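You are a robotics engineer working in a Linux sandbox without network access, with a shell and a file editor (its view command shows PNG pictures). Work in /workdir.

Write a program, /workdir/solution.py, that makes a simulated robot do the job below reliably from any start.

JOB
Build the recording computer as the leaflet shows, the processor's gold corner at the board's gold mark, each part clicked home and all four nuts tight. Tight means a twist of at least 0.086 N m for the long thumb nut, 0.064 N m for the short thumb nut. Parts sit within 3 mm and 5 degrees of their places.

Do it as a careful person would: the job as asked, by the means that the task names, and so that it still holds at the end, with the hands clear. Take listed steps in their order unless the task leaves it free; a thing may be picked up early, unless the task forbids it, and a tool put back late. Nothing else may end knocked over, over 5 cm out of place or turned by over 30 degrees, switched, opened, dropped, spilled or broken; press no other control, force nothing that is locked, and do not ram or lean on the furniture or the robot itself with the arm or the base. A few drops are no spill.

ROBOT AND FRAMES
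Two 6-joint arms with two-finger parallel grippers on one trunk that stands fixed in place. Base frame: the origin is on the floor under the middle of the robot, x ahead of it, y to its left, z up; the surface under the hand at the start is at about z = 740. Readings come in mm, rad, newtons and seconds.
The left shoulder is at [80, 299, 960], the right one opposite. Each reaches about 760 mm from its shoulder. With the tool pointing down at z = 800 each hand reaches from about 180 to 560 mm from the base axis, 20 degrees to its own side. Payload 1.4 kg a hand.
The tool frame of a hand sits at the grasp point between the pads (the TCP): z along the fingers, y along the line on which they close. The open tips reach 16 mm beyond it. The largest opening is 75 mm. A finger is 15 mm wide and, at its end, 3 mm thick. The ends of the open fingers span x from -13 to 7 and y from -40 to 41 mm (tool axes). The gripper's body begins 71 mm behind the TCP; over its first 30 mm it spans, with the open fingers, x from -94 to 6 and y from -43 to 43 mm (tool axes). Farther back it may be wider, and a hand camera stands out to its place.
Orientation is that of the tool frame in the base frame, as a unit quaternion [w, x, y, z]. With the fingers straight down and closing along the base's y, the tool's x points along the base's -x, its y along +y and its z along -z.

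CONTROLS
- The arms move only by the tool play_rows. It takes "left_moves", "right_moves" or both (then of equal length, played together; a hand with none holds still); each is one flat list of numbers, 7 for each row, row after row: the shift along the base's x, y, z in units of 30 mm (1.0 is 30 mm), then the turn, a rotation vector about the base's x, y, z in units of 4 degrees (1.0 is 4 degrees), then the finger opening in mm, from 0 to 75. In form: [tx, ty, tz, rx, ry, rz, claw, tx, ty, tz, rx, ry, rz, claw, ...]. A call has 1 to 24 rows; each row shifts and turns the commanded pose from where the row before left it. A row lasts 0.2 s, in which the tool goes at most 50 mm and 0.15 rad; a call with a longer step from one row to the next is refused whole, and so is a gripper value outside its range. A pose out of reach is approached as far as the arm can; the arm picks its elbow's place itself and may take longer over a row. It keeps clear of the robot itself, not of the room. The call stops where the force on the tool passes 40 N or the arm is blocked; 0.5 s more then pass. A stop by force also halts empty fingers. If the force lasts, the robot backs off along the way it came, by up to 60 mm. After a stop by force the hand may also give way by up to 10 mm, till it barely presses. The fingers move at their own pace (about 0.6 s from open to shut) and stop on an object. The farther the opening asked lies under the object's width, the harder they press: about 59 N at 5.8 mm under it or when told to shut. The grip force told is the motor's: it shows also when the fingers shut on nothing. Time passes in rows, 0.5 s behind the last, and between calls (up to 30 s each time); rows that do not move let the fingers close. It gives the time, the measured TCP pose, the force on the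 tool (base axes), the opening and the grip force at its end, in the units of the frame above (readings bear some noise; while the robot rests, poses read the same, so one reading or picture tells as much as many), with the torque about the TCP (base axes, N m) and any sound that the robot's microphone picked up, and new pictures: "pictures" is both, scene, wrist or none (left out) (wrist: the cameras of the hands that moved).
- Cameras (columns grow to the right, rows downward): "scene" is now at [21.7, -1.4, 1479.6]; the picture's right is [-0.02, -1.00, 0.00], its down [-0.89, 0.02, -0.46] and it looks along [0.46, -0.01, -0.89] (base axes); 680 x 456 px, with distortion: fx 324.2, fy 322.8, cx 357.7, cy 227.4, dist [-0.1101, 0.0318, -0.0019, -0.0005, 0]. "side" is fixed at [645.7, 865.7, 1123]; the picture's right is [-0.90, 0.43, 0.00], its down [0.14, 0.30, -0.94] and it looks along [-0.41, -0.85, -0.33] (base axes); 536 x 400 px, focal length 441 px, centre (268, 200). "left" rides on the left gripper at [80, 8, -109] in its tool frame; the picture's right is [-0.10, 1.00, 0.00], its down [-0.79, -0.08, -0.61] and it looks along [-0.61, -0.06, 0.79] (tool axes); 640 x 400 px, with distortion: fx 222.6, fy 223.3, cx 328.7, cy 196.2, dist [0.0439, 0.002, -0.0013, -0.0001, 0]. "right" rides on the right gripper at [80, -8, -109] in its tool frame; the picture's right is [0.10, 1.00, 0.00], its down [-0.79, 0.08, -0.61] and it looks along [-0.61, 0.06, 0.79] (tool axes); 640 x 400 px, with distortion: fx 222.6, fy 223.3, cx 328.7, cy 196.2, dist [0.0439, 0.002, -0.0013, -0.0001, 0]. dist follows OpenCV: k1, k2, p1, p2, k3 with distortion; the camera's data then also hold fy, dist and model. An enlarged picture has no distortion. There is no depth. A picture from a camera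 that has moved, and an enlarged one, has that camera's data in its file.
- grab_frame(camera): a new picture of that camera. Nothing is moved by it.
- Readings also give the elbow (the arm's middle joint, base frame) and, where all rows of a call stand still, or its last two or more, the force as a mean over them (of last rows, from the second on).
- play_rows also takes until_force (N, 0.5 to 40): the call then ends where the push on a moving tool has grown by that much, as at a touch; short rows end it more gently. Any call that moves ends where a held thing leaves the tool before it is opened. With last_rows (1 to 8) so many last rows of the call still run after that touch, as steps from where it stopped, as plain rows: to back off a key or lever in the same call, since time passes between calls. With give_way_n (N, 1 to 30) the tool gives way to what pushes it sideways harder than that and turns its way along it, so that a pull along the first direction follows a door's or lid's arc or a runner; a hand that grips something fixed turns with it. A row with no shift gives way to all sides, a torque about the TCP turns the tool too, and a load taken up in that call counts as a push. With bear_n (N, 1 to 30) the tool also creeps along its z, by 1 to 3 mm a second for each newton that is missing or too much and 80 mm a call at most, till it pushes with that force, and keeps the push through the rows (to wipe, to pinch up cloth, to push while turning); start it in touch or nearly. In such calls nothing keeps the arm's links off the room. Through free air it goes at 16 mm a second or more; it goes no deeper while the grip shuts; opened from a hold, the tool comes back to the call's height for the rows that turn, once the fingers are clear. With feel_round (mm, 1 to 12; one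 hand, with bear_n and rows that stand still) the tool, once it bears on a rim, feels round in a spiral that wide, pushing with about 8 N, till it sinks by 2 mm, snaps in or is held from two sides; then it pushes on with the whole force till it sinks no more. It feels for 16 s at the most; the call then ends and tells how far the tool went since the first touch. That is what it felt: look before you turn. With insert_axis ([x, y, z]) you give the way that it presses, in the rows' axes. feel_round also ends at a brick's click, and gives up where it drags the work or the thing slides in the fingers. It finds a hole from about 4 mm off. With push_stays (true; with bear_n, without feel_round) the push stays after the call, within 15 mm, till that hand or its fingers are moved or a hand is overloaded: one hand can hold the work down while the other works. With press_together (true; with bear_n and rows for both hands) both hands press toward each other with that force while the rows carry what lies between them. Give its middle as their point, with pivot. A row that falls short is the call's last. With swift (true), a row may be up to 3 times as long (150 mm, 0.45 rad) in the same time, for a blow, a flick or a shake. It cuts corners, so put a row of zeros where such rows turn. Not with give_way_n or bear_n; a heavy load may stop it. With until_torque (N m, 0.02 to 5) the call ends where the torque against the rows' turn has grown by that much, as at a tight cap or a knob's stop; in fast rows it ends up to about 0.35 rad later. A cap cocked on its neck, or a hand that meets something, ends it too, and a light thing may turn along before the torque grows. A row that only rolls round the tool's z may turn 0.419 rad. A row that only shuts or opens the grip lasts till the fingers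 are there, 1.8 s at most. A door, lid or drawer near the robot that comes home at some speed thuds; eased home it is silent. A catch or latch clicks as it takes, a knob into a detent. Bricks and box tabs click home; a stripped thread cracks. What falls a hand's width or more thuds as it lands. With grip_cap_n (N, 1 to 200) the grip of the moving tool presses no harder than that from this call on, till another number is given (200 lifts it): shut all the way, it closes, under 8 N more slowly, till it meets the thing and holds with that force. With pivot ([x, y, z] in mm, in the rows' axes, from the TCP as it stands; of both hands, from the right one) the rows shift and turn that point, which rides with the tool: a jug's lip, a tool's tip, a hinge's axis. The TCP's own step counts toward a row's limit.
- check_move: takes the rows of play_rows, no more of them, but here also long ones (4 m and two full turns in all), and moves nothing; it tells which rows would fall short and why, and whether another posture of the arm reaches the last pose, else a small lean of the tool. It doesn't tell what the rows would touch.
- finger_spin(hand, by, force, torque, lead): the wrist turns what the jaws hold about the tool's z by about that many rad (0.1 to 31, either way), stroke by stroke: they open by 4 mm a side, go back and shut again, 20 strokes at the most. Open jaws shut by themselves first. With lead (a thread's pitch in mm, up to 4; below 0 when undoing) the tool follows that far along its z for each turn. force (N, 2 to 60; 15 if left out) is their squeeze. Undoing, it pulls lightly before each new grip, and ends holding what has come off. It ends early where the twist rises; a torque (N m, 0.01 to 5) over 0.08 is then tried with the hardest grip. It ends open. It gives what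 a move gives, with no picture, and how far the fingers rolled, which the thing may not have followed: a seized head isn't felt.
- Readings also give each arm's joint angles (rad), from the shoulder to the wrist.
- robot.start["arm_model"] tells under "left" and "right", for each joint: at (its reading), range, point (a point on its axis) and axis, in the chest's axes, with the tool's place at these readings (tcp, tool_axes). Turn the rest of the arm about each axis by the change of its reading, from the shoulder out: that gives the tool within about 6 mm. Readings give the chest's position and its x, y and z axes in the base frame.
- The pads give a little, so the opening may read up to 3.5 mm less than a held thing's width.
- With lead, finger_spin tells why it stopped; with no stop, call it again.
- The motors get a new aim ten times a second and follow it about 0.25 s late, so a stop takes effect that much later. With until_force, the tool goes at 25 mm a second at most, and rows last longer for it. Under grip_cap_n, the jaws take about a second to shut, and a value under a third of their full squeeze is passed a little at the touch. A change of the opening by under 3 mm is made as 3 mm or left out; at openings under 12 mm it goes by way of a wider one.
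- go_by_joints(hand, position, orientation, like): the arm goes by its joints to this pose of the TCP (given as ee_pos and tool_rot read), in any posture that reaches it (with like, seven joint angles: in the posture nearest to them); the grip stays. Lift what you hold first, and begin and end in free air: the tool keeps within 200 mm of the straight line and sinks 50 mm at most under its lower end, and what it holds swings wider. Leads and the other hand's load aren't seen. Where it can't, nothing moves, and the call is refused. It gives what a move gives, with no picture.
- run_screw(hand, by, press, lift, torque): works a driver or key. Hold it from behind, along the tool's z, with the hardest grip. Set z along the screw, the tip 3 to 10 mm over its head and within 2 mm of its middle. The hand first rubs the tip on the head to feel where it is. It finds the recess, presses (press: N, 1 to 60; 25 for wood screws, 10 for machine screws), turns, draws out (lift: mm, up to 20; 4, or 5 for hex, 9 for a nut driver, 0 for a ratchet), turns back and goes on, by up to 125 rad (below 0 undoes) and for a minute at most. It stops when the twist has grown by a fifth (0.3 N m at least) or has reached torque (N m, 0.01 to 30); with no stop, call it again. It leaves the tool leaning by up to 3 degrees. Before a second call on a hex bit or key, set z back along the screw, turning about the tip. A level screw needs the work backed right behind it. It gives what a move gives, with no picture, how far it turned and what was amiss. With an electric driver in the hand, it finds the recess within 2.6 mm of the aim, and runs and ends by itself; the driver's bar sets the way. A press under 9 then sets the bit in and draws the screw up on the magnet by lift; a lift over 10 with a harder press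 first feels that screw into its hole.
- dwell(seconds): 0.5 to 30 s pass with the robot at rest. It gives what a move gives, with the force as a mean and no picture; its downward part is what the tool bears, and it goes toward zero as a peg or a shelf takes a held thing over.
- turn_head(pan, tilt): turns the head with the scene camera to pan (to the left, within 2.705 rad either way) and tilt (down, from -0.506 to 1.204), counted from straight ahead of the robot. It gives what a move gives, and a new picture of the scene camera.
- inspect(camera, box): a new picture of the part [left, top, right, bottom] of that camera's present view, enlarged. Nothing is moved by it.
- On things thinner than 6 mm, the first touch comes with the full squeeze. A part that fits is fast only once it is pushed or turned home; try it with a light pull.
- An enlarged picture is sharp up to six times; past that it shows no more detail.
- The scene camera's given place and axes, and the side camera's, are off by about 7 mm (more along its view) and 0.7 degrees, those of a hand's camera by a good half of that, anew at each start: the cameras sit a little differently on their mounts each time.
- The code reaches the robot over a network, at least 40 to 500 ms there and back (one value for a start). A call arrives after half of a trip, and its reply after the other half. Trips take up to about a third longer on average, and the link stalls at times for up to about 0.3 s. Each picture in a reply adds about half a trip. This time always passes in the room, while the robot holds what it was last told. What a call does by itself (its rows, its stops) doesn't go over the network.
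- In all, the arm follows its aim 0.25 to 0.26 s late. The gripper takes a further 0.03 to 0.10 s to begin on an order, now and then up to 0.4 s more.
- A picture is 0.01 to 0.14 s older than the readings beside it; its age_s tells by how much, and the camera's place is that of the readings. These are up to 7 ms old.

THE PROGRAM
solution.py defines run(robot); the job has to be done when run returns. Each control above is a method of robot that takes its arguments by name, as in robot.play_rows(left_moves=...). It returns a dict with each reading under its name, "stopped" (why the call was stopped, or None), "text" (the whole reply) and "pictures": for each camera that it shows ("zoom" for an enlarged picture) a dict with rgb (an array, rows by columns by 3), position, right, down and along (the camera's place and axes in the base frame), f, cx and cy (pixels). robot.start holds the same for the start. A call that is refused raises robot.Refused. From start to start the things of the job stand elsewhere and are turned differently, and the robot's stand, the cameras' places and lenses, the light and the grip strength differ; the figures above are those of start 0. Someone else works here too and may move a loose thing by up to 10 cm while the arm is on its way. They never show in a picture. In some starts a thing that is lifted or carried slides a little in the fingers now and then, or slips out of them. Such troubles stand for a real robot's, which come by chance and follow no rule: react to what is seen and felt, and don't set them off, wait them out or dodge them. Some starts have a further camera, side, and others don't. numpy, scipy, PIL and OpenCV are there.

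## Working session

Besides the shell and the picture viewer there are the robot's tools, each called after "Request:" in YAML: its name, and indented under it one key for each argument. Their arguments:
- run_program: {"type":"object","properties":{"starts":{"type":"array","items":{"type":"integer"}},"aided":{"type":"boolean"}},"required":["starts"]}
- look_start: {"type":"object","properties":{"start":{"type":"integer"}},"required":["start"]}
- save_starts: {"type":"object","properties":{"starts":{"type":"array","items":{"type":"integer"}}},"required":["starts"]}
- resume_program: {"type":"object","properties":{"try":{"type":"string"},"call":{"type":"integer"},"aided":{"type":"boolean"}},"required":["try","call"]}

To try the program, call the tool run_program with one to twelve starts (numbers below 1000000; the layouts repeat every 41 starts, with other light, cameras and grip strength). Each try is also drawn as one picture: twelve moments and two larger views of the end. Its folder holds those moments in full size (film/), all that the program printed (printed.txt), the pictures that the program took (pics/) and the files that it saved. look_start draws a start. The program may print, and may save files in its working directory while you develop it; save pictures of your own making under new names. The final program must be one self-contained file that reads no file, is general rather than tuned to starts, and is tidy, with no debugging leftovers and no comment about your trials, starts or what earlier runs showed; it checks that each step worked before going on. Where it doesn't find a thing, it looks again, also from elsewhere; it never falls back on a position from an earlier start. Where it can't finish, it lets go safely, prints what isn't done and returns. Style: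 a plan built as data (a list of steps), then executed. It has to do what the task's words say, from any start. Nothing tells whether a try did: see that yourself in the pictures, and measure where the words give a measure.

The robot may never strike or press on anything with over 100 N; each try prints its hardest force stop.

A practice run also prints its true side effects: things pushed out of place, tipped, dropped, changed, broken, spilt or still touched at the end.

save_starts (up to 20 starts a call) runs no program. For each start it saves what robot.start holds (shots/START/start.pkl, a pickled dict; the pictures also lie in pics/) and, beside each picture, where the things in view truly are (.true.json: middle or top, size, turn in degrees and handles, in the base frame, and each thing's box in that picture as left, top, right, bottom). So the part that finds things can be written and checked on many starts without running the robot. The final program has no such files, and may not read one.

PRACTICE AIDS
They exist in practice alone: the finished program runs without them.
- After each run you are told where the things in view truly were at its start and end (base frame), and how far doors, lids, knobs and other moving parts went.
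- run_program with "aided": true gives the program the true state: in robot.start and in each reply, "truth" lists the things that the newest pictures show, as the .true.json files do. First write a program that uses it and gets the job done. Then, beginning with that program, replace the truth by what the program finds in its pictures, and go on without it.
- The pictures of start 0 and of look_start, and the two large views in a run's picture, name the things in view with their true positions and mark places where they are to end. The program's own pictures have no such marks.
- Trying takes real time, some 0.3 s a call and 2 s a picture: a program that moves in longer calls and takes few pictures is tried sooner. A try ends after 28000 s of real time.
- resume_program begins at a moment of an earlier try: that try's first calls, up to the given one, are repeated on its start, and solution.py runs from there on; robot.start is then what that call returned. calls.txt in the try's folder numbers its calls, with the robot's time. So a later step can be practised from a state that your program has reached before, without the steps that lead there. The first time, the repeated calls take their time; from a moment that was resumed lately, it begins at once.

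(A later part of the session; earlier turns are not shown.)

```bash
cd /workdir && cat src/f_bench.py src/i_job.py
```

```text
from e_arm import *

HEAD = {"pan": 0.03, "tilt": 1.08}
WIDE_VIEWS = [80, 0, 560, 300], [0, 0, 640, 400]
SEEN = 0.45         # the share of its edges that has to be found for a thing to count as seen


# ---------------------------------------------------------------- what is known of the table

class Bench:
    """The things on the table and the looks by which they are kept track of. The head's camera sets the world's axes."""

    def __init__(self, rig, kinds):
        self.rig = rig
        self.kinds = kinds
        self.things = []
        self.lost = []              # things that have fallen or have gone from their places
        self.ghosts = []            # bodies that a close look showed not to be there
        self.head = self.frame = self.home = self.rim = self.earlier = self.table_chart = self.board_chart = None

    def bodies(self, *but):
        return [thing.body for thing in self.things if thing not in but]

    def loose(self, *kinds):
        """The parts, of these kinds or of any, that are not built in yet."""
        return [thing for thing in self.things if thing.kind in (kinds or self.kinds) and thing.seat is None]

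    def missing(self):
        return list((Counter(self.kinds) - Counter(thing.kind for thing in self.things)).elements())

    def on_table(self, points, margin):
        """Which points lie among the things that stood on the table, and so surely over it."""
        return (points[:, :2] @ self.rim[:, :2].T + self.rim[:, 2]).max(1) < -margin

    def move_frame(self, pose):
        self.frame.pose = self.board_chart.frame = flat(*pose[:2, 3], yaw_of(pose))
        for thing in self.things:
            if thing.seat is not None:
                thing.pose = self.frame.pose @ thing.seat

    def holder(self):
        return next((arm for arm in self.rig.arms if arm.held), None)

    def screens(self):
        """What of the robot itself may stand in the way of the head's camera."""
        return [body for arm in self.rig.arms for body in arm.screens()] + [(TRUNK, np.eye(4))]

    def head_view(self, points):
        """An enlarged picture of these points by the head's camera."""
        shot = self.rig.inspect("scene", self.rig.lenses["scene"].box(apply(inv(self.head), points), 2))
        return Picture(shot["rgb"], shot["f"], (shot["cx"], shot["cy"]), self.head, self.screens())

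    def follow_frame(self):
        """Makes sure that the frame lies where it did, or follows it if it has slid."""
        frame = self.frame
        pose, share, _ = fit(FRAME.shape, frame.pose, [self.head_view(frame.surround(0))], self.bodies(frame),
                             spread((0.01, 0.01, 2), (5, 5, 0.02)), (6, 3, 1.5, 1))
        LOG("  frame %.2f" % share, ST(frame.pose, pose))
        if share < 0.6 * SEEN:
            raise Astray("the frame has moved")
        if np.dot(apart(pose, frame.pose), (1, 2.5)) > 0.7:
            self.move_frame(pose)

    def panorama(self):
        """The whole table at the head camera's sharpest."""
        lens = self.rig.lenses["scene"]
        grid = np.array(list(itertools.product(np.arange(150, 781, 30), np.arange(-660, 721, 30), (TABLE, TABLE + 60))))
        pixels = lens.pixels(apply(inv(self.head), grid))
        pixels = pixels[((pixels > 0) & (pixels < lens.size)).all(1)]
        width, height = (math.ceil(v / 6) for v in lens.size)
        tiles = []
        for top in range(int(pixels[:, 1].min()), int(pixels[:, 1].max()) - 8, height - 6):
            columns = pixels[(pixels[:, 1] >= top) & (pixels[:, 1] < top + height), 0]
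            count = math.ceil((np.ptp(columns) - 8) / (width - 8))
            for left in np.linspace(columns.min(), columns.max() - width, count).astype(int).tolist():
                shot = self.rig.inspect("scene", [left, top, left + width, top + height])
                tiles.append(Picture(shot["rgb"], shot["f"], (shot["cx"], shot["cy"]), self.head))
        whole = mosaic(tiles)
        whole.screens = self.screens()
        return whole

    def first_view(self):
        """Turns the head to the table, finds the frame and levels the world's axes by it."""
        self.head = camera_pose(self.rig.call("turn_head", **HEAD)["pictures"]["scene"])
        self.rig.call("dwell", seconds=2)
        picture = self.panorama()
        found = Finder(picture, []).find(FRAME)
        if not found:
            raise Trouble("the frame is not to be seen")
        self.frame = Thing(FRAME, flat(*found.pose[:2, 3], yaw_of(found.pose)), Rest(-Z, 8.6, 0.1, 0.2))
        self.head = picture.pose = self.frame.pose @ inv(found.pose) @ self.head
        self.home = self.frame.pose[0, 3]
        self.board_chart = Chart([picture], self.frame.pose, pm(122), pm(122), BOARD_TOP, 0.5, 16)
        return picture

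    def later_view(self):
        """Looks again, and finds the frame again."""
        picture = self.panorama()
        found = Finder(picture, []).near(FRAME, self.frame.middle, 200, [self.frame.rest])
        if found and found.score > 0.35:
            self.move_frame(found.pose)
        return picture

    def survey(self):
        """Finds all loose things with the head's camera, anew where they are not as they were, and charts the table."""
        picture = self.later_view() if self.frame else self.first_view()
        DUMP("survey", picture, self.things, self.lost, self.ghosts, self.frame, self.kinds, self.earlier and self.earlier.rgb)  # dev
        held = [arm.held for arm in self.rig.arms]
        former = [thing for thing in self.things[1:] if thing.seat is None and thing not in held]
        self.things = [self.frame] + [thing for thing in self.things[1:] if thing not in former]
        finder = Finder(picture, self.bodies(), self.ghosts)
        beyond = flat(*self.frame.pose[:2, 3] + (250, 0), 0)
        foot = finder.find(LEAFLET_FOOT, [beyond[:3, 3]], 200, 0.3)
        self.things += [Thing(LEAFLET, foot.pose if foot else beyond, LEAFLET.rests[0]), finder.brink(self.frame)]
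        parts = [thing for thing in former if thing.kind in self.kinds]
        kept = [thing for thing in parts if hidden(picture.screens, picture.eye, thing.surround(0)).mean() > 0.4
                or finder.confirms(thing, parts)]
        self.lost += [thing for thing in parts if thing not in kept]
        self.things += kept
        if self.earlier:
            racks = [thing.body for thing in former if thing.kind.shape in FLOORS]
            self.find_strays(StrayFinder(picture, self.bodies() + racks, self.ghosts, self.earlier))
        self.earlier = self.earlier or finder.view
        finder.bodies = self.bodies()
        self.things += finder.parts(self.missing())
        finder.bodies.append((TRUNK, shift(14)))
        self.things += finder.furniture(self.frame, [thing for thing in self.things if thing.seat is None and thing not in held], former)
        self.lost = [thing for thing in self.lost if thing.kind in self.missing()]
        if self.rim is None:
            feet = [thing.middle for thing in self.things if thing.kind is not BRINK]
            self.rim = ConvexHull(np.vstack(feet + [apply(self.frame.pose, FRAME.shape.corners[0] * 0.9)])[:, :2]).equations
        self.table_chart = Chart([picture], np.eye(4), (130, 860), (-700, 760), TABLE, 1.0, 36)
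        self.table_chart.forget(picture, self.bodies() + picture.screens)
        LOG("survey", [(t.kind.name, round(t.score, 2)) for t in self.things if 0 < t.score < 0.6], "missing", [k.name for k in self.missing()])
        SHOT(picture.cut(np.array([[160, -560, 740], [160, 600, 740], [760, 620, 740], [760, -550, 740]]), 1.0), self.bodies(), "survey")

    def find_strays(self, finder, reach=np.inf):
        """Looks for the missing parts, each round the place where it was lost."""
        for kind in self.missing():
            lost = next((thing for thing in self.lost[::-1] if thing.kind is kind), None)
            found = lost and finder.stray(kind, lost.spot, reach)
            if found:
                self.things.append(found)
                self.lost.remove(lost)

    def strike_off(self, thing):
        self.things.remove(thing)
        self.lost.append(thing)

    def dismiss(self, thing):
        self.ghosts.append(thing.body)
        self.strike_off(thing)

    def look(self, arm):
        """A picture by a hand's camera; it also tells the arm where it truly is."""
        pictures, doubt = functools.cache(lambda k: arm.picture(WIDE_VIEWS[k])), arm.doubt
        for reach, k in itertools.product(sorted({float(np.clip(3 * doubt, 5, 40)), 40.0}), (0, 1)):
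            picture = pictures(k)
            picture.pose = arm.pose @ arm.mount
            count, cover = locate(picture, [self.table_chart, self.board_chart], self.bodies(), reach, 4, 15)
            before = arm.pose  # dev
            placed = count >= (25 if reach > 12 else 10) and arm.calibration.observe(
                arm.mount, picture.pose, 2 * cover + np.linalg.inv(spread(0.04, 0.15)))
            LOG("  look", arm.hand, round(doubt, 1), round(reach), "full" * k, count, placed, ST(before, arm.pose))
            if placed:
                break
        arm.update()
        picture = pictures(0)
        picture.pose, picture.screens = arm.pose @ arm.mount, finger_bodies(arm.pose, arm.width)
        return picture

    def sight(self, arm, thing, mm, others=()):
        """Fits a resting thing, known to about so many mm, to a close-up and other pictures; True if it is there."""
        picture = arm.close_up(thing.surround(2 * mm + 4))
        tries, blur = [], np.linalg.inv(spread(0.1 * arm.doubt, 0.6 * arm.doubt))
        for turned in (False, True):
            for other in thing.variants(turned):
                prior = np.linalg.inv(np.linalg.inv(other.slack(np.degrees(mm / thing.kind.shape.ball()[1]), mm)) + blur)
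                guess = other.settled() if other.rest.mm < 2 else other.unearthed()
                pose, share = recognise([picture, *others], thing.kind.shape, guess, self.bodies(thing), prior)
                pose = pose @ turn(Z * -yaw_of(inv(guess) @ pose) * (thing.kind.folds == 0))
                tries.append((share - 0.04 * (apart(guess, pose)[0] / mm + turned), share, pose, other.rest))
            _, share, pose, rest = max(tries, key=lambda entry: entry[0])
            if not 0.3 < share < 0.74:
                break
            mm = 5
        LOG("  sight", thing.kind.name, [(round(t[0], 2), round(t[1], 2)) for t in sorted(tries, key=lambda t: -t[0])[:3]], len(tries), rest.down, rest.height, ST(thing.pose, pose))
        for one in (picture, *others): SHOT(one, [(thing.kind.shape, pose)], "sight")  # dev
        if share > SEEN:
            thing.pose, thing.rest, thing.eye, thing.score = pose, rest, picture.eye, 1.0
        return share > SEEN

    def sight_held(self, arm, giver, guess, mm):
        """The pose of the thing in the giver's hand, as the other arm sees it."""
        thing = giver.held
        picture = arm.close_up(thing.surround(2 * mm + 4, guess))
        picture.screens += hand_bodies(guess @ inv(giver.hold), giver.width)
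        pose, share = recognise([picture], thing.kind.shape, guess, [], spread_in(arm.pose @ shift(z=30), guess, 0.4 * mm, mm))
        LOG("  sight held %.2f" % share, ST(guess, pose))
        SHOT(picture, [(thing.kind.shape, pose)], "air")
        if share < SEEN:
            raise Trouble(f"the {thing.kind.name} is not to be made out in the other hand")
        return pose

    def seek(self, picture, thing):
        """Looks for a thing round its last place; it is struck off if it is not found."""
        finder = Finder(picture, self.bodies(thing))
        found = finder.find(thing.kind, [finder.behind(thing.middle)], 45, 0.55)
        if not found or thing.rest.rare:
            found = best_of([found, StrayFinder(picture, self.bodies(thing), ()).stray(thing.kind, thing.middle, 70)], 0.48)
        DUMP("seek", picture, self.things, thing)  # dev
        LOG("  seek", thing.kind.name, found and (round(found.score, 2), ST(thing.pose, found.pose)))
        SHOT(picture, [(found or thing).body], "seek")
        if found:
            self.things[self.things.index(thing)] = found
        else:
            self.dismiss(thing)
        return found

    def verify(self, arm, picture, thing):
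        """Checks a doubtful find from close by, and forgets it if it is not there."""
        if not thing.edge_on and self.sight(arm, thing, 5):
            return
        found = self.seek(picture, thing)
        if found and not self.sight(arm, found, 5):
            self.dismiss(found)
        self.lost = [other for other in self.lost if other not in (thing, found) or thing.rest.rare]

    def check_hold(self, arm, pictures):
        """Fits the held thing to pictures, as it was taken or as it may have slipped."""
        thing, tool = arm.held, arm.pose
        shape, others = thing.kind.shape, self.bodies(thing)
        taken, doubt, width = arm.grasped
        guess = tool @ taken

        def slack(degrees, mm):
            return spread_in(tool @ shift(z=10), guess, (0.4, degrees, 0.4), (mm, 0.25, mm))

        pose, share, _ = fit(shape, thing.pose, pictures, others, slack(doubt, 0.7 + doubt / 2), (2, 1.2, 0.7), guess)
        slipped, better = recognise(pictures, shape, guess, others, slack(4, 3))
        if better < 1.2 * SEEN:
            slipped, better = max((slipped, better), recognise(pictures, shape, guess, others, slack(12, 7)), key=lambda entry: entry[1])
        pads = inv(pose) @ tool @ shift(z=10)
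        margin = min(0.03 + np.dot(apart(pose @ pads, slipped @ pads), (0.018, 0.006)), 0.15)
        LOG("  hold %.2f %.2f" % (share, better), ST(taken, inv(tool) @ pose), ST(taken, inv(tool) @ slipped), "SLIP" if better > share + margin else "")
        if better > share + margin:
            pose, share, arm.grasped = slipped, better, (inv(tool) @ slipped, 1.0, width)
        arm.hold = inv(tool) @ pose
        arm.update()
        for picture in pictures: SHOT(picture, [thing.body, self.frame.body], "hold")  # dev
        if share < 0.7 * SEEN:
            raise Unseen(f"the {thing.kind.name} is not to be made out in the hand")

    def views(self, arm, points):
        """Close-ups of a spot on the frame by the hand and the head, and the frame's pose as that hand sees it."""
        wide, close, head = self.look(arm), arm.close_up(points), self.head_view(points)
        pose, share, _ = fit(FRAME.shape, self.frame.pose, [wide, close], self.bodies(self.frame),
                             spread((0.1, 0.1, 0.5), (1, 1, 0.3)), (2, 1, 0.6))
        LOG("  views %.2f" % share, ST(self.frame.pose, pose))
        if share < 0.6 * SEEN:
            raise Astray("the frame has moved")
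        head.pose = pose @ inv(self.frame.pose) @ self.head
        return [close, head], pose

    def measure(self, arm, thing, seat, degrees, mm):
        """The pose, relative to its seat, of a part that has been let go on the frame; None if it is not there."""
        pictures, frame = self.views(arm, thing.surround(10))
        guess = frame @ inv(self.frame.pose) @ thing.pose
        pose, share = recognise(pictures, thing.kind.shape, guess, self.bodies(thing), spread(degrees, mm))
        LOG("  measure %.2f" % share, ST(frame @ seat, pose))
        for picture in pictures: SHOT(picture, [(thing.kind.shape, pose)], "measure")  # dev
        return inv(frame @ seat) @ pose if share > 0.8 * SEEN else None
from h_skills import *


# ---------------------------------------------------------------- the plan

@dataclass(eq=False)
class Step:
    name: str
    skill: callable
    kind: Kind = None
    seat: np.ndarray = None     # the part's final pose in the frame
    rise: float = 0.0           # mm over its seat at which it first meets something
    clicks: bool = False
    thread: float = 0.0         # mm by which it is screwed down


PLAN = [
    Step("survey the table", Worker.look_round),
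    Step("calibrate the hands", Worker.calibrate),
    Step("find the hidden parts", Worker.search),
    Step("seat the processor", Worker.fit, PROCESSOR, shift(0, 50, 30.9), 3.5),
    Step("seat the heat sink", Worker.fit, HEAT_SINK, shift(0, 50, 36.6), 17),
    *(Step(f"screw on long nut {n}", Worker.tighten, LONG_NUT, shift(x, y, 43.6), 13.7, thread=4.5)
      for n, (x, y) in enumerate(STUDS, 1)),
    Step("bring the frame into easy reach", Worker.draw, HEAT_SINK),
    Step("click in the fan", Worker.fit, FAN, shift(0, 50, 73), 5, True),
    *(Step(f"click in memory stick {n}", Worker.fit, MEMORY, shift(x, y, 26.5), 6, True)
      for n, (x, y) in enumerate(MEMORY_SLOTS, 1)),
    Step("click in the chip cooler", Worker.fit, CHIP_COOLER, shift(82, -82, 26.4), 5, True),
    Step("click in the graphics card", Worker.fit, GRAPHICS, shift(*POSTS[0], 29.9), 10, True),
    Step("click in the sound card", Worker.fit, SOUND, shift(*POSTS[1], 29.9), 10, True),
    *(Step(f"screw on short nut {n}", Worker.tighten, SHORT_NUT, shift(x, y, 92.8), 9.2, thread=4.2)
      for n, (x, y) in enumerate(POSTS, 1)),
    *(Step(f"click in drive {n}", Worker.fit, DRIVE, shift(x, y, 13) @ turn(Z * PI), 20, True)
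      for n, (x, y) in enumerate(BAYS, 1)),
]
PARTS = [step.kind for step in PLAN if step.seat is not None]
TRIES = 8
TRIES = 4  # dev


def next_step(worker, left):
    """The next step; of like parts, the one that goes in farthest away, so that the others are not in its way."""
    like = list(itertools.takewhile(lambda step: (step.skill, step.kind) == (left[0].skill, left[0].kind), left))
    return like[0] if len(like) == 1 else max(like, key=lambda step: (worker.bench.frame.pose @ step.seat)[0, 3])


def carry_out(worker, step):
    """Does a step, and tries it again in another way when it goes wrong."""
    worker.spoiled, worker.setbacks, last = [], 0, None
    for _ in range(TRIES):
        if OVERTIME(worker.rig): raise Trouble("out of time")  # dev
        try:
            if last:
                worker.recover(last)
            return step.skill(worker, step)
        except Trouble as trouble:
            LOG("TROUBLE", type(trouble).__name__, trouble)
            last = trouble
    raise last


def withdraw(worker):
    """Puts down what is held and takes the hands clear."""
    for arm in sorted(worker.rig.arms, key=lambda arm: not arm.held):
        try:
            if arm.held:
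                worker.lay_aside(arm)
            worker.park(arm)
        except Trouble as trouble:
            print(f"The {arm.hand} arm stays where it is: {trouble}.")


def run(robot):
    # final: worker, left = Worker(robot, PARTS), list(PLAN)
    worker, left = RESUME(robot, lambda spy: Worker(spy, PARTS), PLAN)  # dev
    try:
        while left:
            if OVERTIME(worker.rig): raise Trouble("out of time")  # dev
            step = next_step(worker, left)
            MARK((worker, [PLAN.index(step) for step in left]), step.name)
            try:  # dev
                carry_out(worker, step)  # dev
            except Trouble as trouble:  # dev
                print("FAILED", step.name, trouble)  # dev
                LOG("FAILED", step.name)
                withdraw(worker)  # dev
            # final: carry_out(worker, step)
            left.remove(step)
    except Trouble as trouble:
        print(f"Given up: {trouble}. Not done: {', '.join(step.name for step in left)}.")
    withdraw(worker)
    if not left:
        print("The computer is built.")
```

```bash
cd /workdir && cat src/g_planning.py
```

```text
from f_bench import *

HOVER = 30.0        # mm between a grasp and the pose from which it is approached
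CLEAR = 12.0        # mm by which a part has to be lifted to be clear of its rack or pin
ROOMY = 30.0        # mm that a travelling hand keeps from all things
TRUNK_GAP = 4.0
SURROUNDINGS = [(TABLE_TOP, np.eye(4)), (TRUNK, np.eye(4))]
MEETING_PLACES = np.array([axes(*R.T, place) for place in ((360, 0, 960), (430, 0, 940))
                           for R in Rotation.random(1500, random_state=0).as_matrix()])


# ---------------------------------------------------------------- planning who takes a part how

def opening_for(grasp, gap=4.0):
    return min(75.0, grasp.width + 2 * gap)


def free_spots(bench, thing):
    """Places with room for a thing, well within what surely is table."""
    grid = np.array(list(itertools.product(np.arange(220, 600, 20), np.arange(-460, 461, 20), [TABLE + 8])))
    free = np.min([(apply(inv(T), grid) @ planes[:, :3].T + planes[:, 3]).max(1)
                   for shape, T in bench.bodies(thing) for planes, _, _ in shape.solids], 0)
    good = bench.on_table(grid, 10)
    good &= free > min(thing.kind.shape.ball()[1] + 18, 0.8 * free[good].max())
    chosen = set()
    for aim in ((330, -330), (330, 330), (260, 0), (300, -150), (300, 150), (420, -250), (420, 250), (430, -400)):
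        fault = norm(grid[good, :2] - aim, axis=1) - 2 * np.minimum(free[good], 90)
        chosen |= {tuple(grid[good][fault.argmin(), :2])} if good.any() else set()
    return sorted(chosen)


def viewpoint(bench, point, *but):
    """An arm and a pose from which its camera sees a point, or the things there, from close by; None if there is none."""
    options = [(arm, downward(yaw, tilt, point) @ shift(50, 0, -back), tilt + back / 400) for arm in bench.rig.arms
               for yaw in rad(np.arange(0, 360, 30)) for tilt in (0, 0.35, 0.7) for back in (125, 175)]
    options = [(fault - 3 * min(arm.calibration.room(T), 0.3), arm, T) for arm, T, fault in options if arm.calibration.room(T) > 0.08]
    obstacles, screens = bench.bodies() + SURROUNDINGS, SURROUNDINGS[1:] + (bench.bodies(*but) if but else [])
    return next(((arm, T) for _, arm, T in sorted(options, key=lambda option: option[0])
                 if not any(replace(thing, eye=(T @ arm.mount)[:3, 3]).edge_on for thing in but)
                 and clearance(arm.bodies(T, 75), obstacles, 25) > 20
                 and not hidden(screens, (T @ arm.mount)[:3, 3], np.array([point if but else point - 25 * X]))[0]), None)


@dataclass(eq=False)
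class Stance:
    """An arm with a grasp on a part that is in some place."""
    arm: Arm
    grasp: Grasp
    place: np.ndarray           # the part's pose
    likeness: np.ndarray        # the turn of the part in which the grasp is meant
    cost: float = 0.0
    in_air: bool = False
    lean: float = 0.0           # rad by which the tool leans across the part, until that is drawn out of its rack
    slant: float = 0.0          # by how much the way up bends away from the trunk, once the part is clear of its rest

    @property
    def square(self):
        """The tool's pose without the lean."""
        return self.place @ self.likeness @ self.grasp.pose

    @property
    def tool(self):
        return self.square @ about((0, 0, 12), turn(X * self.lean)) if self.lean else self.square

    @property
    def way(self):
        """The direction from which the tool comes and in which it goes."""
        return -self.tool[:3, 2] if self.in_air else Z

    def away(self, mm):
        return shift(*mm * self.way + self.slant * max(mm - CLEAR, 0) * X)

    def trunk_gap(self, top):
        return min(self.arm.trunk_gap(self.away(mm) @ self.tool) for mm in (0, CLEAR, 2 * CLEAR, top))

    def lift(self, kind):
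        return min(lift_for(self.tool, (kind.shape, self.place), self.way), HOVER if self.in_air else 3 * HOVER)


class Planner:
    """Finds stances that bring a part to its seat: take, put, and in between set down and take again, or hand over."""

    def __init__(self, bench, thing, seat, rise, spoiled=(), least=1.0):
        self.bench = bench
        self.thing = thing
        self.kind = thing.kind
        self.rise = rise
        self.spoiled = spoiled
        self.least = least          # the gap (mm) that the fingers have to keep
        self.obstacles = SURROUNDINGS + [other.body for other in bench.things if other is not thing and not (
            other.kind is PIN_BOARD and clearance([thing.body], [other.body], 0) < -4)]
        self.holds = list(itertools.product(bench.rig.arms, self.kind.grasps))
        self.places = {"start": thing.pose[None], "seat": seat[None], "air": MEETING_PLACES, "table": self.spots()}
        self.costs = functools.cache(self.costs)
        self.checked = functools.cache(self.checked)
        self.tipped = functools.cache(self.tipped)
        self.link = functools.cache(self.link)

    def spots(self):
        """Poses in which the part may be set down."""
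        rests = [rest for rest in self.kind.rests if rest.height == 0 and self.kind not in (MEMORY, DRIVE)
                 and (self.kind.folds == 0 or rest.down[2] < -0.99 or self.kind in (GRAPHICS, SOUND) and not rest.rare)]
        poses = [shift(*spot) @ self.kind.resting(rest, yaw) for spot in free_spots(self.bench, self.thing) for rest in rests
                 for yaw in rad(np.arange(0, 360 / ((self.kind.folds or 360) if abs(rest.down[2]) > 0.99 else 1), 30))]
        others = self.obstacles[len(SURROUNDINGS):]
        return np.array([T for T in poses if clearance([(self.kind.shape, T)], others, 12) > 10]).reshape(-1, 4, 4)

    def costs(self, hold, where):
        """What a hold costs in each place and likeness, going by reach and tilt alone."""
        arm, grasp = hold
        tools = self.places[where][:, None] @ (self.kind.likenesses[:1 if where == "air" else None] @ grasp.pose)
        room = arm.calibration.room(tools)
        if where == "air":
            room = np.minimum(room, arm.calibration.room(tools @ shift(z=-1.5 * HOVER)))
            cost = 3 * np.maximum(0.5 - room, 0) + np.maximum(tools[..., 2, 2], 0)
        else:
            room = np.minimum(room, arm.calibration.room(shift(z=HOVER + self.rise * (where == "seat")) @ tools) + 0.02)
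            tilt = np.arccos(np.clip(-tools[..., 2, 2], -1, 1))
            cost = 5 * np.maximum(0.2 - room, 0) + (0.7 if where != "seat" else 2.0 if self.kind.folds else 5.0) * tilt ** 2
            cost += 3 * abs(tools[..., 2, 1]) * (self.kind.folds == 0)
            low = (tools[..., 2, :3] @ np.vstack(PALM.corners).T).min(-1) + tools[..., 2, 3]
            room = np.where((tilt > 1.6) | (low < TABLE + 6), 0, room)
        return np.where(room > 0.04, cost, np.inf)

    def tightness(self, stance, rise=0.0, grace=0.0):
        """What the tight spots of a stance cost; infinite if the hand would keep less than the least gap."""
        gap, least, top = np.inf, self.least - grace, max(HOVER + rise, stance.lift(self.kind) + 0.4 * HOVER)
        trunk = stance.trunk_gap(top)
        if trunk < TRUNK_GAP + 1.2 * (least - 1) or stance.arm.calibration.room(stance.away(top) @ stance.tool) < 0.01 - grace / 50:
            return np.inf
        if rise:
            gap = clearance(finger_bodies(stance.tool, stance.grasp.width), self.obstacles, 5) + 0.5
        for mm in (0, 0.5 * HOVER, top):
            bodies = stance.arm.bodies(stance.away(mm) @ stance.tool, opening_for(stance.grasp, 3))
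            gap = min(gap, clearance(bodies[:2], self.obstacles, 5) + (0.8 if mm == 0 else 0))
            gap = min(gap, (clearance(bodies[2:], self.obstacles, 10) - 1.5) / 1.7) if gap >= least else gap
            if gap < least or stance.in_air and clearance(bodies + [(self.kind.shape, stance.place)], self.obstacles, 30) < 30:
                return np.inf
        return 1.5 / max(gap, 1) - 0.3 + 2 * max(1 - gap, 0) + (3 if rise else 0.7) * (1 - trunk / 30) ** 2

    def opening(self, stance):
        """The opening that leaves the fingers about as much room inside as outside."""
        gaps = {gap: clearance(finger_bodies(stance.tool, opening_for(stance.grasp, gap)), self.obstacles, 6) for gap in (7, 5.5, 4)}
        return opening_for(stance.grasp, next(gap for gap in gaps if gaps[gap] > min(gap - 2, gaps[4] - 0.3)))

    def blindness(self, stance):
        """What it costs that other things hide the part from the hand's camera."""
        wire = self.kind.shape.wire
        points = apply(stance.place, wire[np.linspace(0, len(wire) - 1, 60).astype(int)])
        points = points[points[:, 2] >= np.median(points[:, 2]) - 1]
        eye = (stance.away(0.7 * HOVER) @ stance.tool @ stance.arm.mount)[:3, 3]
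        return 12 * max(hidden(self.obstacles[1:], eye, points).mean() - 0.3, 0) ** 2 / 0.49

    def checked(self, hold, where, place, likeness):
        """The stance with all its costs, or None if it would touch something."""
        stance = Stance(*hold, self.places[where][place], self.kind.likenesses[likeness], in_air=where == "air")
        if where == "start" and self.kind is SOUND and self.thing.rest is SOUND.rests[0] and apply(hold[1].pose, 16 * Z)[2] > 51:
            while abs(stance.lean) < 0.2 and stance.arm.trunk_gap(stance.tool) < TRUNK_GAP + 2:
                stance.lean += 0.08 * np.sign(stance.square[0, 1])
        if where == "start" and stance.trunk_gap(1.4 * HOVER) < 20:
            stance.slant = 0.8
        stance.cost = self.costs(hold, where)[place, likeness] + self.tightness(stance, self.rise * (where == "seat"))
        stance.cost += 15 * abs(stance.lean)
        stance.cost += self.blindness(stance) if where in ("start", "table") and stance.cost < np.inf else 0
        stance.cost += 3 * sum(arm is stance.arm and max(apart(T, stance.tool)) < 12 for arm, T in self.spoiled) ** 2
        return stance if stance.cost < np.inf else None

    def ends(self, where, holds):
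        """The best stance of each hold at the start or the seat, cheapest first."""
        best = []
        for hold in holds:
            costs, stances = self.costs(hold, where)[0], []
            for likeness in np.argsort(costs)[:np.isfinite(costs).sum()]:
                if all(stance.cost > costs[likeness] + 0.1 for stance in stances):
                    stances += filter(None, [self.checked(hold, where, 0, likeness)])
            best += sorted(stances, key=lambda stance: stance.cost)[:1]
        return sorted(best, key=lambda stance: stance.cost + stance.grasp.cost)

    def set_down(self, giver, taker):
        """Stances in which one hold sets the part down and another takes it."""
        costs = [self.costs(hold, "table") for hold in (giver, taker)]
        total = costs[0].min(1, initial=np.inf) + costs[1].min(1, initial=np.inf)
        for place in np.argsort(total)[:min(8, np.isfinite(total).sum())]:
            pair = [next(filter(None, (self.checked(hold, "table", place, likeness)
                                       for likeness in np.argsort(cost[place])[:4] if cost[place, likeness] < np.inf)), None)
                    for hold, cost in zip((giver, taker), costs)]
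            if all(pair):
                return 2.0 + pair[0].cost + pair[1].cost, pair

    def tipped(self, hold):
        """A short nut may be let go tipped a little, and falls into its rest; so a hold may pass for these."""
        arm, grasp = hold
        turns = [about((0, 0, 12), turn(Y * rad(angle))) for angle in (-15, 15) if self.kind is SHORT_NUT]
        return [(arm, replace(grasp, pose=grasp.pose @ T)) for T in turns]

    def hand_over(self, giver, taker):
        """Stances in which one hand passes the part to the other."""
        options = []
        for likeness in self.kind.likenesses[::1 if self.kind.folds else 3]:
            hold = taker[0], Grasp(likeness @ taker[1].pose, taker[1].width, 0)
            hands = [hand_bodies(grasp.pose, opening_for(grasp, 6)) for _, grasp in (giver, hold)]
            gap = clearance([hands[0][2]], hands[1], 32) / 4
            gap = min(gap, clearance([hands[1][2]], hands[0][:2], 32) / 4) if gap > 3 else gap
            gap = min(gap, clearance(hands[0][:2], hands[1][:2], 8)) if gap > 3 else gap
            if gap > 3:
                total = (self.costs(giver, "air") + self.costs(hold, "air"))[:, 0]
                for place in np.argsort(total)[:min(3, np.isfinite(total).sum())]:
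                    pair = [self.checked(one, "air", place, 0) for one in (giver, hold)]
                    if all(pair) and clearance(*(s.arm.bodies(s.tool, 20)[2:] for s in pair), 20) > 12:
                        pair[1] = Stance(*taker, pair[1].place, likeness, pair[1].cost, True)
                        options.append((2.5 + 8 / gap + pair[0].cost + pair[1].cost, pair))
                        break
        return min(options, key=lambda option: option[0], default=None)

    def link(self, giver, taker):
        """The cheapest way, and its cost, for the part to pass from one hold to another."""
        options = [self.set_down(giver, taker)]
        options += [] if options[0] else [self.set_down(hold, taker) for hold in self.tipped(giver)]
        options += [self.hand_over(giver, taker)] if giver[0] is not taker[0] and self.kind is not SHORT_NUT else []
        return min(filter(None, options), key=lambda option: option[0], default=None)

    def route(self, holder=None):
        """The cost and the stances, in pairs for taking the part and for putting it; no stances if there is no way."""
        if holder:
            hold = holder, Grasp(inv(holder.hold), holder.grasped[2] + 1, 0)
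            firsts, lasts = [Stance(*hold, self.thing.pose, np.eye(4))], self.ends("seat", self.holds + [hold])
        else:
            firsts, lasts = self.ends("start", self.holds), self.ends("seat", self.holds)
        pairs = [(a.cost + a.grasp.cost + b.cost + 2 * b.grasp.cost, a, b) for a in firsts for b in lasts]
        pairs.sort(key=lambda entry: entry[0])
        cost, best = min(((cost, [a, b]) for cost, a, b in pairs if (a.arm, a.grasp) == (b.arm, b.grasp)),
                         key=lambda entry: entry[0], default=(np.inf, None))
        for count, (ends, a, b) in enumerate(pairs):
            if ends + 2.5 > cost or count > (300 if best else 1500):
                break
            link = self.link((a.arm, a.grasp), (b.arm, b.grasp))
            if link and ends + link[0] < cost:
                cost, best = ends + link[0], [a, *link[1], b]
        order = np.random.default_rng(0).random(len(self.holds)) + [grasp.cost for _, grasp in self.holds]
        groups = [[entry for entry in pairs if (entry[1].arm is entry[2].arm) == same][:48:12] for same in (True, False)]
        for count, (k, (ends, a, b)) in enumerate(itertools.product(np.argsort(order), groups[0] + groups[1])):
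            if best and count > 2500:
                break
            one = ends + 7 < cost and self.link((a.arm, a.grasp), self.holds[k])
            two = one and ends + one[0] + 3 < cost and self.link(self.holds[k], (b.arm, b.grasp))
            if two and ends + one[0] + two[0] < cost:
                cost, best = ends + one[0] + two[0], [a, *one[1], *two[1], b]
        return cost, best

    def stroke(self):
        """The stance from which a seated nut is best turned clockwise, and through what angle; None if there is none."""
        def longest(good):
            runs = [next(n for n in range(15) if n == 14 or not good((first - n) % 24)) for first in range(24)]
            return max(runs), int(np.argmax(runs))

        def roomy(hold):
            return hold[0].calibration.room(self.places["seat"] @ self.kind.likenesses @ hold[1].pose) > 0.1

        def worth(hold, run):
            return run - 3 * self.costs(hold, "seat")[0].min() - 10 * hold[1].cost - 5 * any(
                arm is hold[0] for arm, _ in self.spoiled)

        free = {hold: roomy(hold) & np.isfinite(self.costs(hold, "seat")[0]) for hold in self.holds}
        bounds = {hold: longest(lambda k: free[hold][k])[0] for hold in self.holds}
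        best = -np.inf, None
        for hold in sorted((hold for hold in bounds if bounds[hold] > 2), key=lambda hold: -worth(hold, bounds[hold])):
            if worth(hold, bounds[hold]) > best[0]:
                run, first = longest(lambda k: free[hold][k] and self.checked(hold, "seat", 0, k))
                if run > 2 and worth(hold, run) > best[0]:
                    best = worth(hold, run), (self.checked(hold, "seat", 0, first), rad(15) * (run - 1))
        return best[1]


# ---------------------------------------------------------------- planning the way of an arm

def find_way(arm, target, obstacles):
    """Joint angles along a way to the target that keeps more clear of all things the farther it is from its ends."""
    calibration, rng = arm.calibration, np.random.default_rng(0)
    first, last = calibration.q, calibration.joints(target)

    @functools.cache
    def place_and_gap(*q):
        T = calibration.true_pose(q=np.array(q))
        movers = arm.bodies(T) + ([(arm.held.kind.shape, T @ arm.hold)] if arm.held else [])
        gap = min(clearance(movers, obstacles + SURROUNDINGS[1:], ROOMY), 0.4 * clearance(movers, SURROUNDINGS[:1], ROOMY / 0.4))
        reckoned = clearance(hand_bodies(tool_pose(arm.side, np.array(q)), 75), SURROUNDINGS[1:], ROOMY / 2)
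        return T[:3, 3], min(gap, 2 * reckoned, 3 * fold(arm.side, np.array(q), T))

    def clear(q, roomy, rate):
        place, gap = place_and_gap(*q)
        ends = [place_and_gap(*end) for end in (first, last)]
        return gap >= min(roomy, *(min(0.7 * room, room) - 0.5 + rate * norm((place - end) * (1, 1, 0.15)) for end, room in ends))

    def stretch(a, b):
        count = max(1, math.ceil((abs(b - a) @ (450, 450, 350, 250, 200, 120)) / 45))
        return [a + (b - a) * k / count for k in range(1, count + 1)]

    def slowed(way):
        """The way with more steps where it is narrow."""
        counts = [1 + int(min(place_and_gap(*a)[1], place_and_gap(*b)[1]) < 16) for a, b in zip(way, way[1:])]
        return [a + (b - a) * (k + 1) / count for a, b, count in zip(way, way[1:], counts) for k in range(count)]

    backed = [T for end in (arm.pose, target) for mm in (40, 90, 150) for T in (shift(z=mm) @ end, end @ shift(z=-mm))]
    backed = [calibration.joints(T) for T in backed if calibration.room(T) > 0.02]
    for width, *need in ((0, ROOMY, 0.2), (0.2, ROOMY, 0.2), (0, 20, 0.1), (0.35, 20, 0.1), (0.2, 12, 0.05), (0.5, 12, 0.05), (0.3, 8, 0)):
        candidates = backed + [first + (last - first) * rng.random() + width * (rng.normal(size=6) - (0, 1, 0, 0, 0, 0))
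                               for _ in range(30 if width else 0)]
        nodes = [first, last] + [q for q in candidates if room_of(q) > 0.02 and tool_pose(arm.side, q)[0, 3] > 150 and clear(q, *need)]
        lengths = norm((np.array(nodes)[:, None] - nodes) * (3, 3, 2, 1, 1, 0.5), axis=2) + 0.2
        for _ in range(100):
            total, after = dijkstra(lengths, indices=1, return_predecessors=True)
            if np.isinf(total[0]):
                break
            chain = [0]
            while chain[-1] != 1:
                chain.append(after[chain[-1]])
            legs = list(zip(chain, chain[1:]))
            blocked = next(((a, b) for a, b in legs if not all(clear(q, *need) for q in stretch(nodes[a], nodes[b])[:-1])), None)
            if not blocked:
                return slowed([first] + [q for a, b in legs for q in stretch(nodes[a], nodes[b])])
            lengths[blocked] = lengths[blocked[::-1]] = np.inf
    raise Trouble(f"there is no clear way for the {arm.hand} arm")
```

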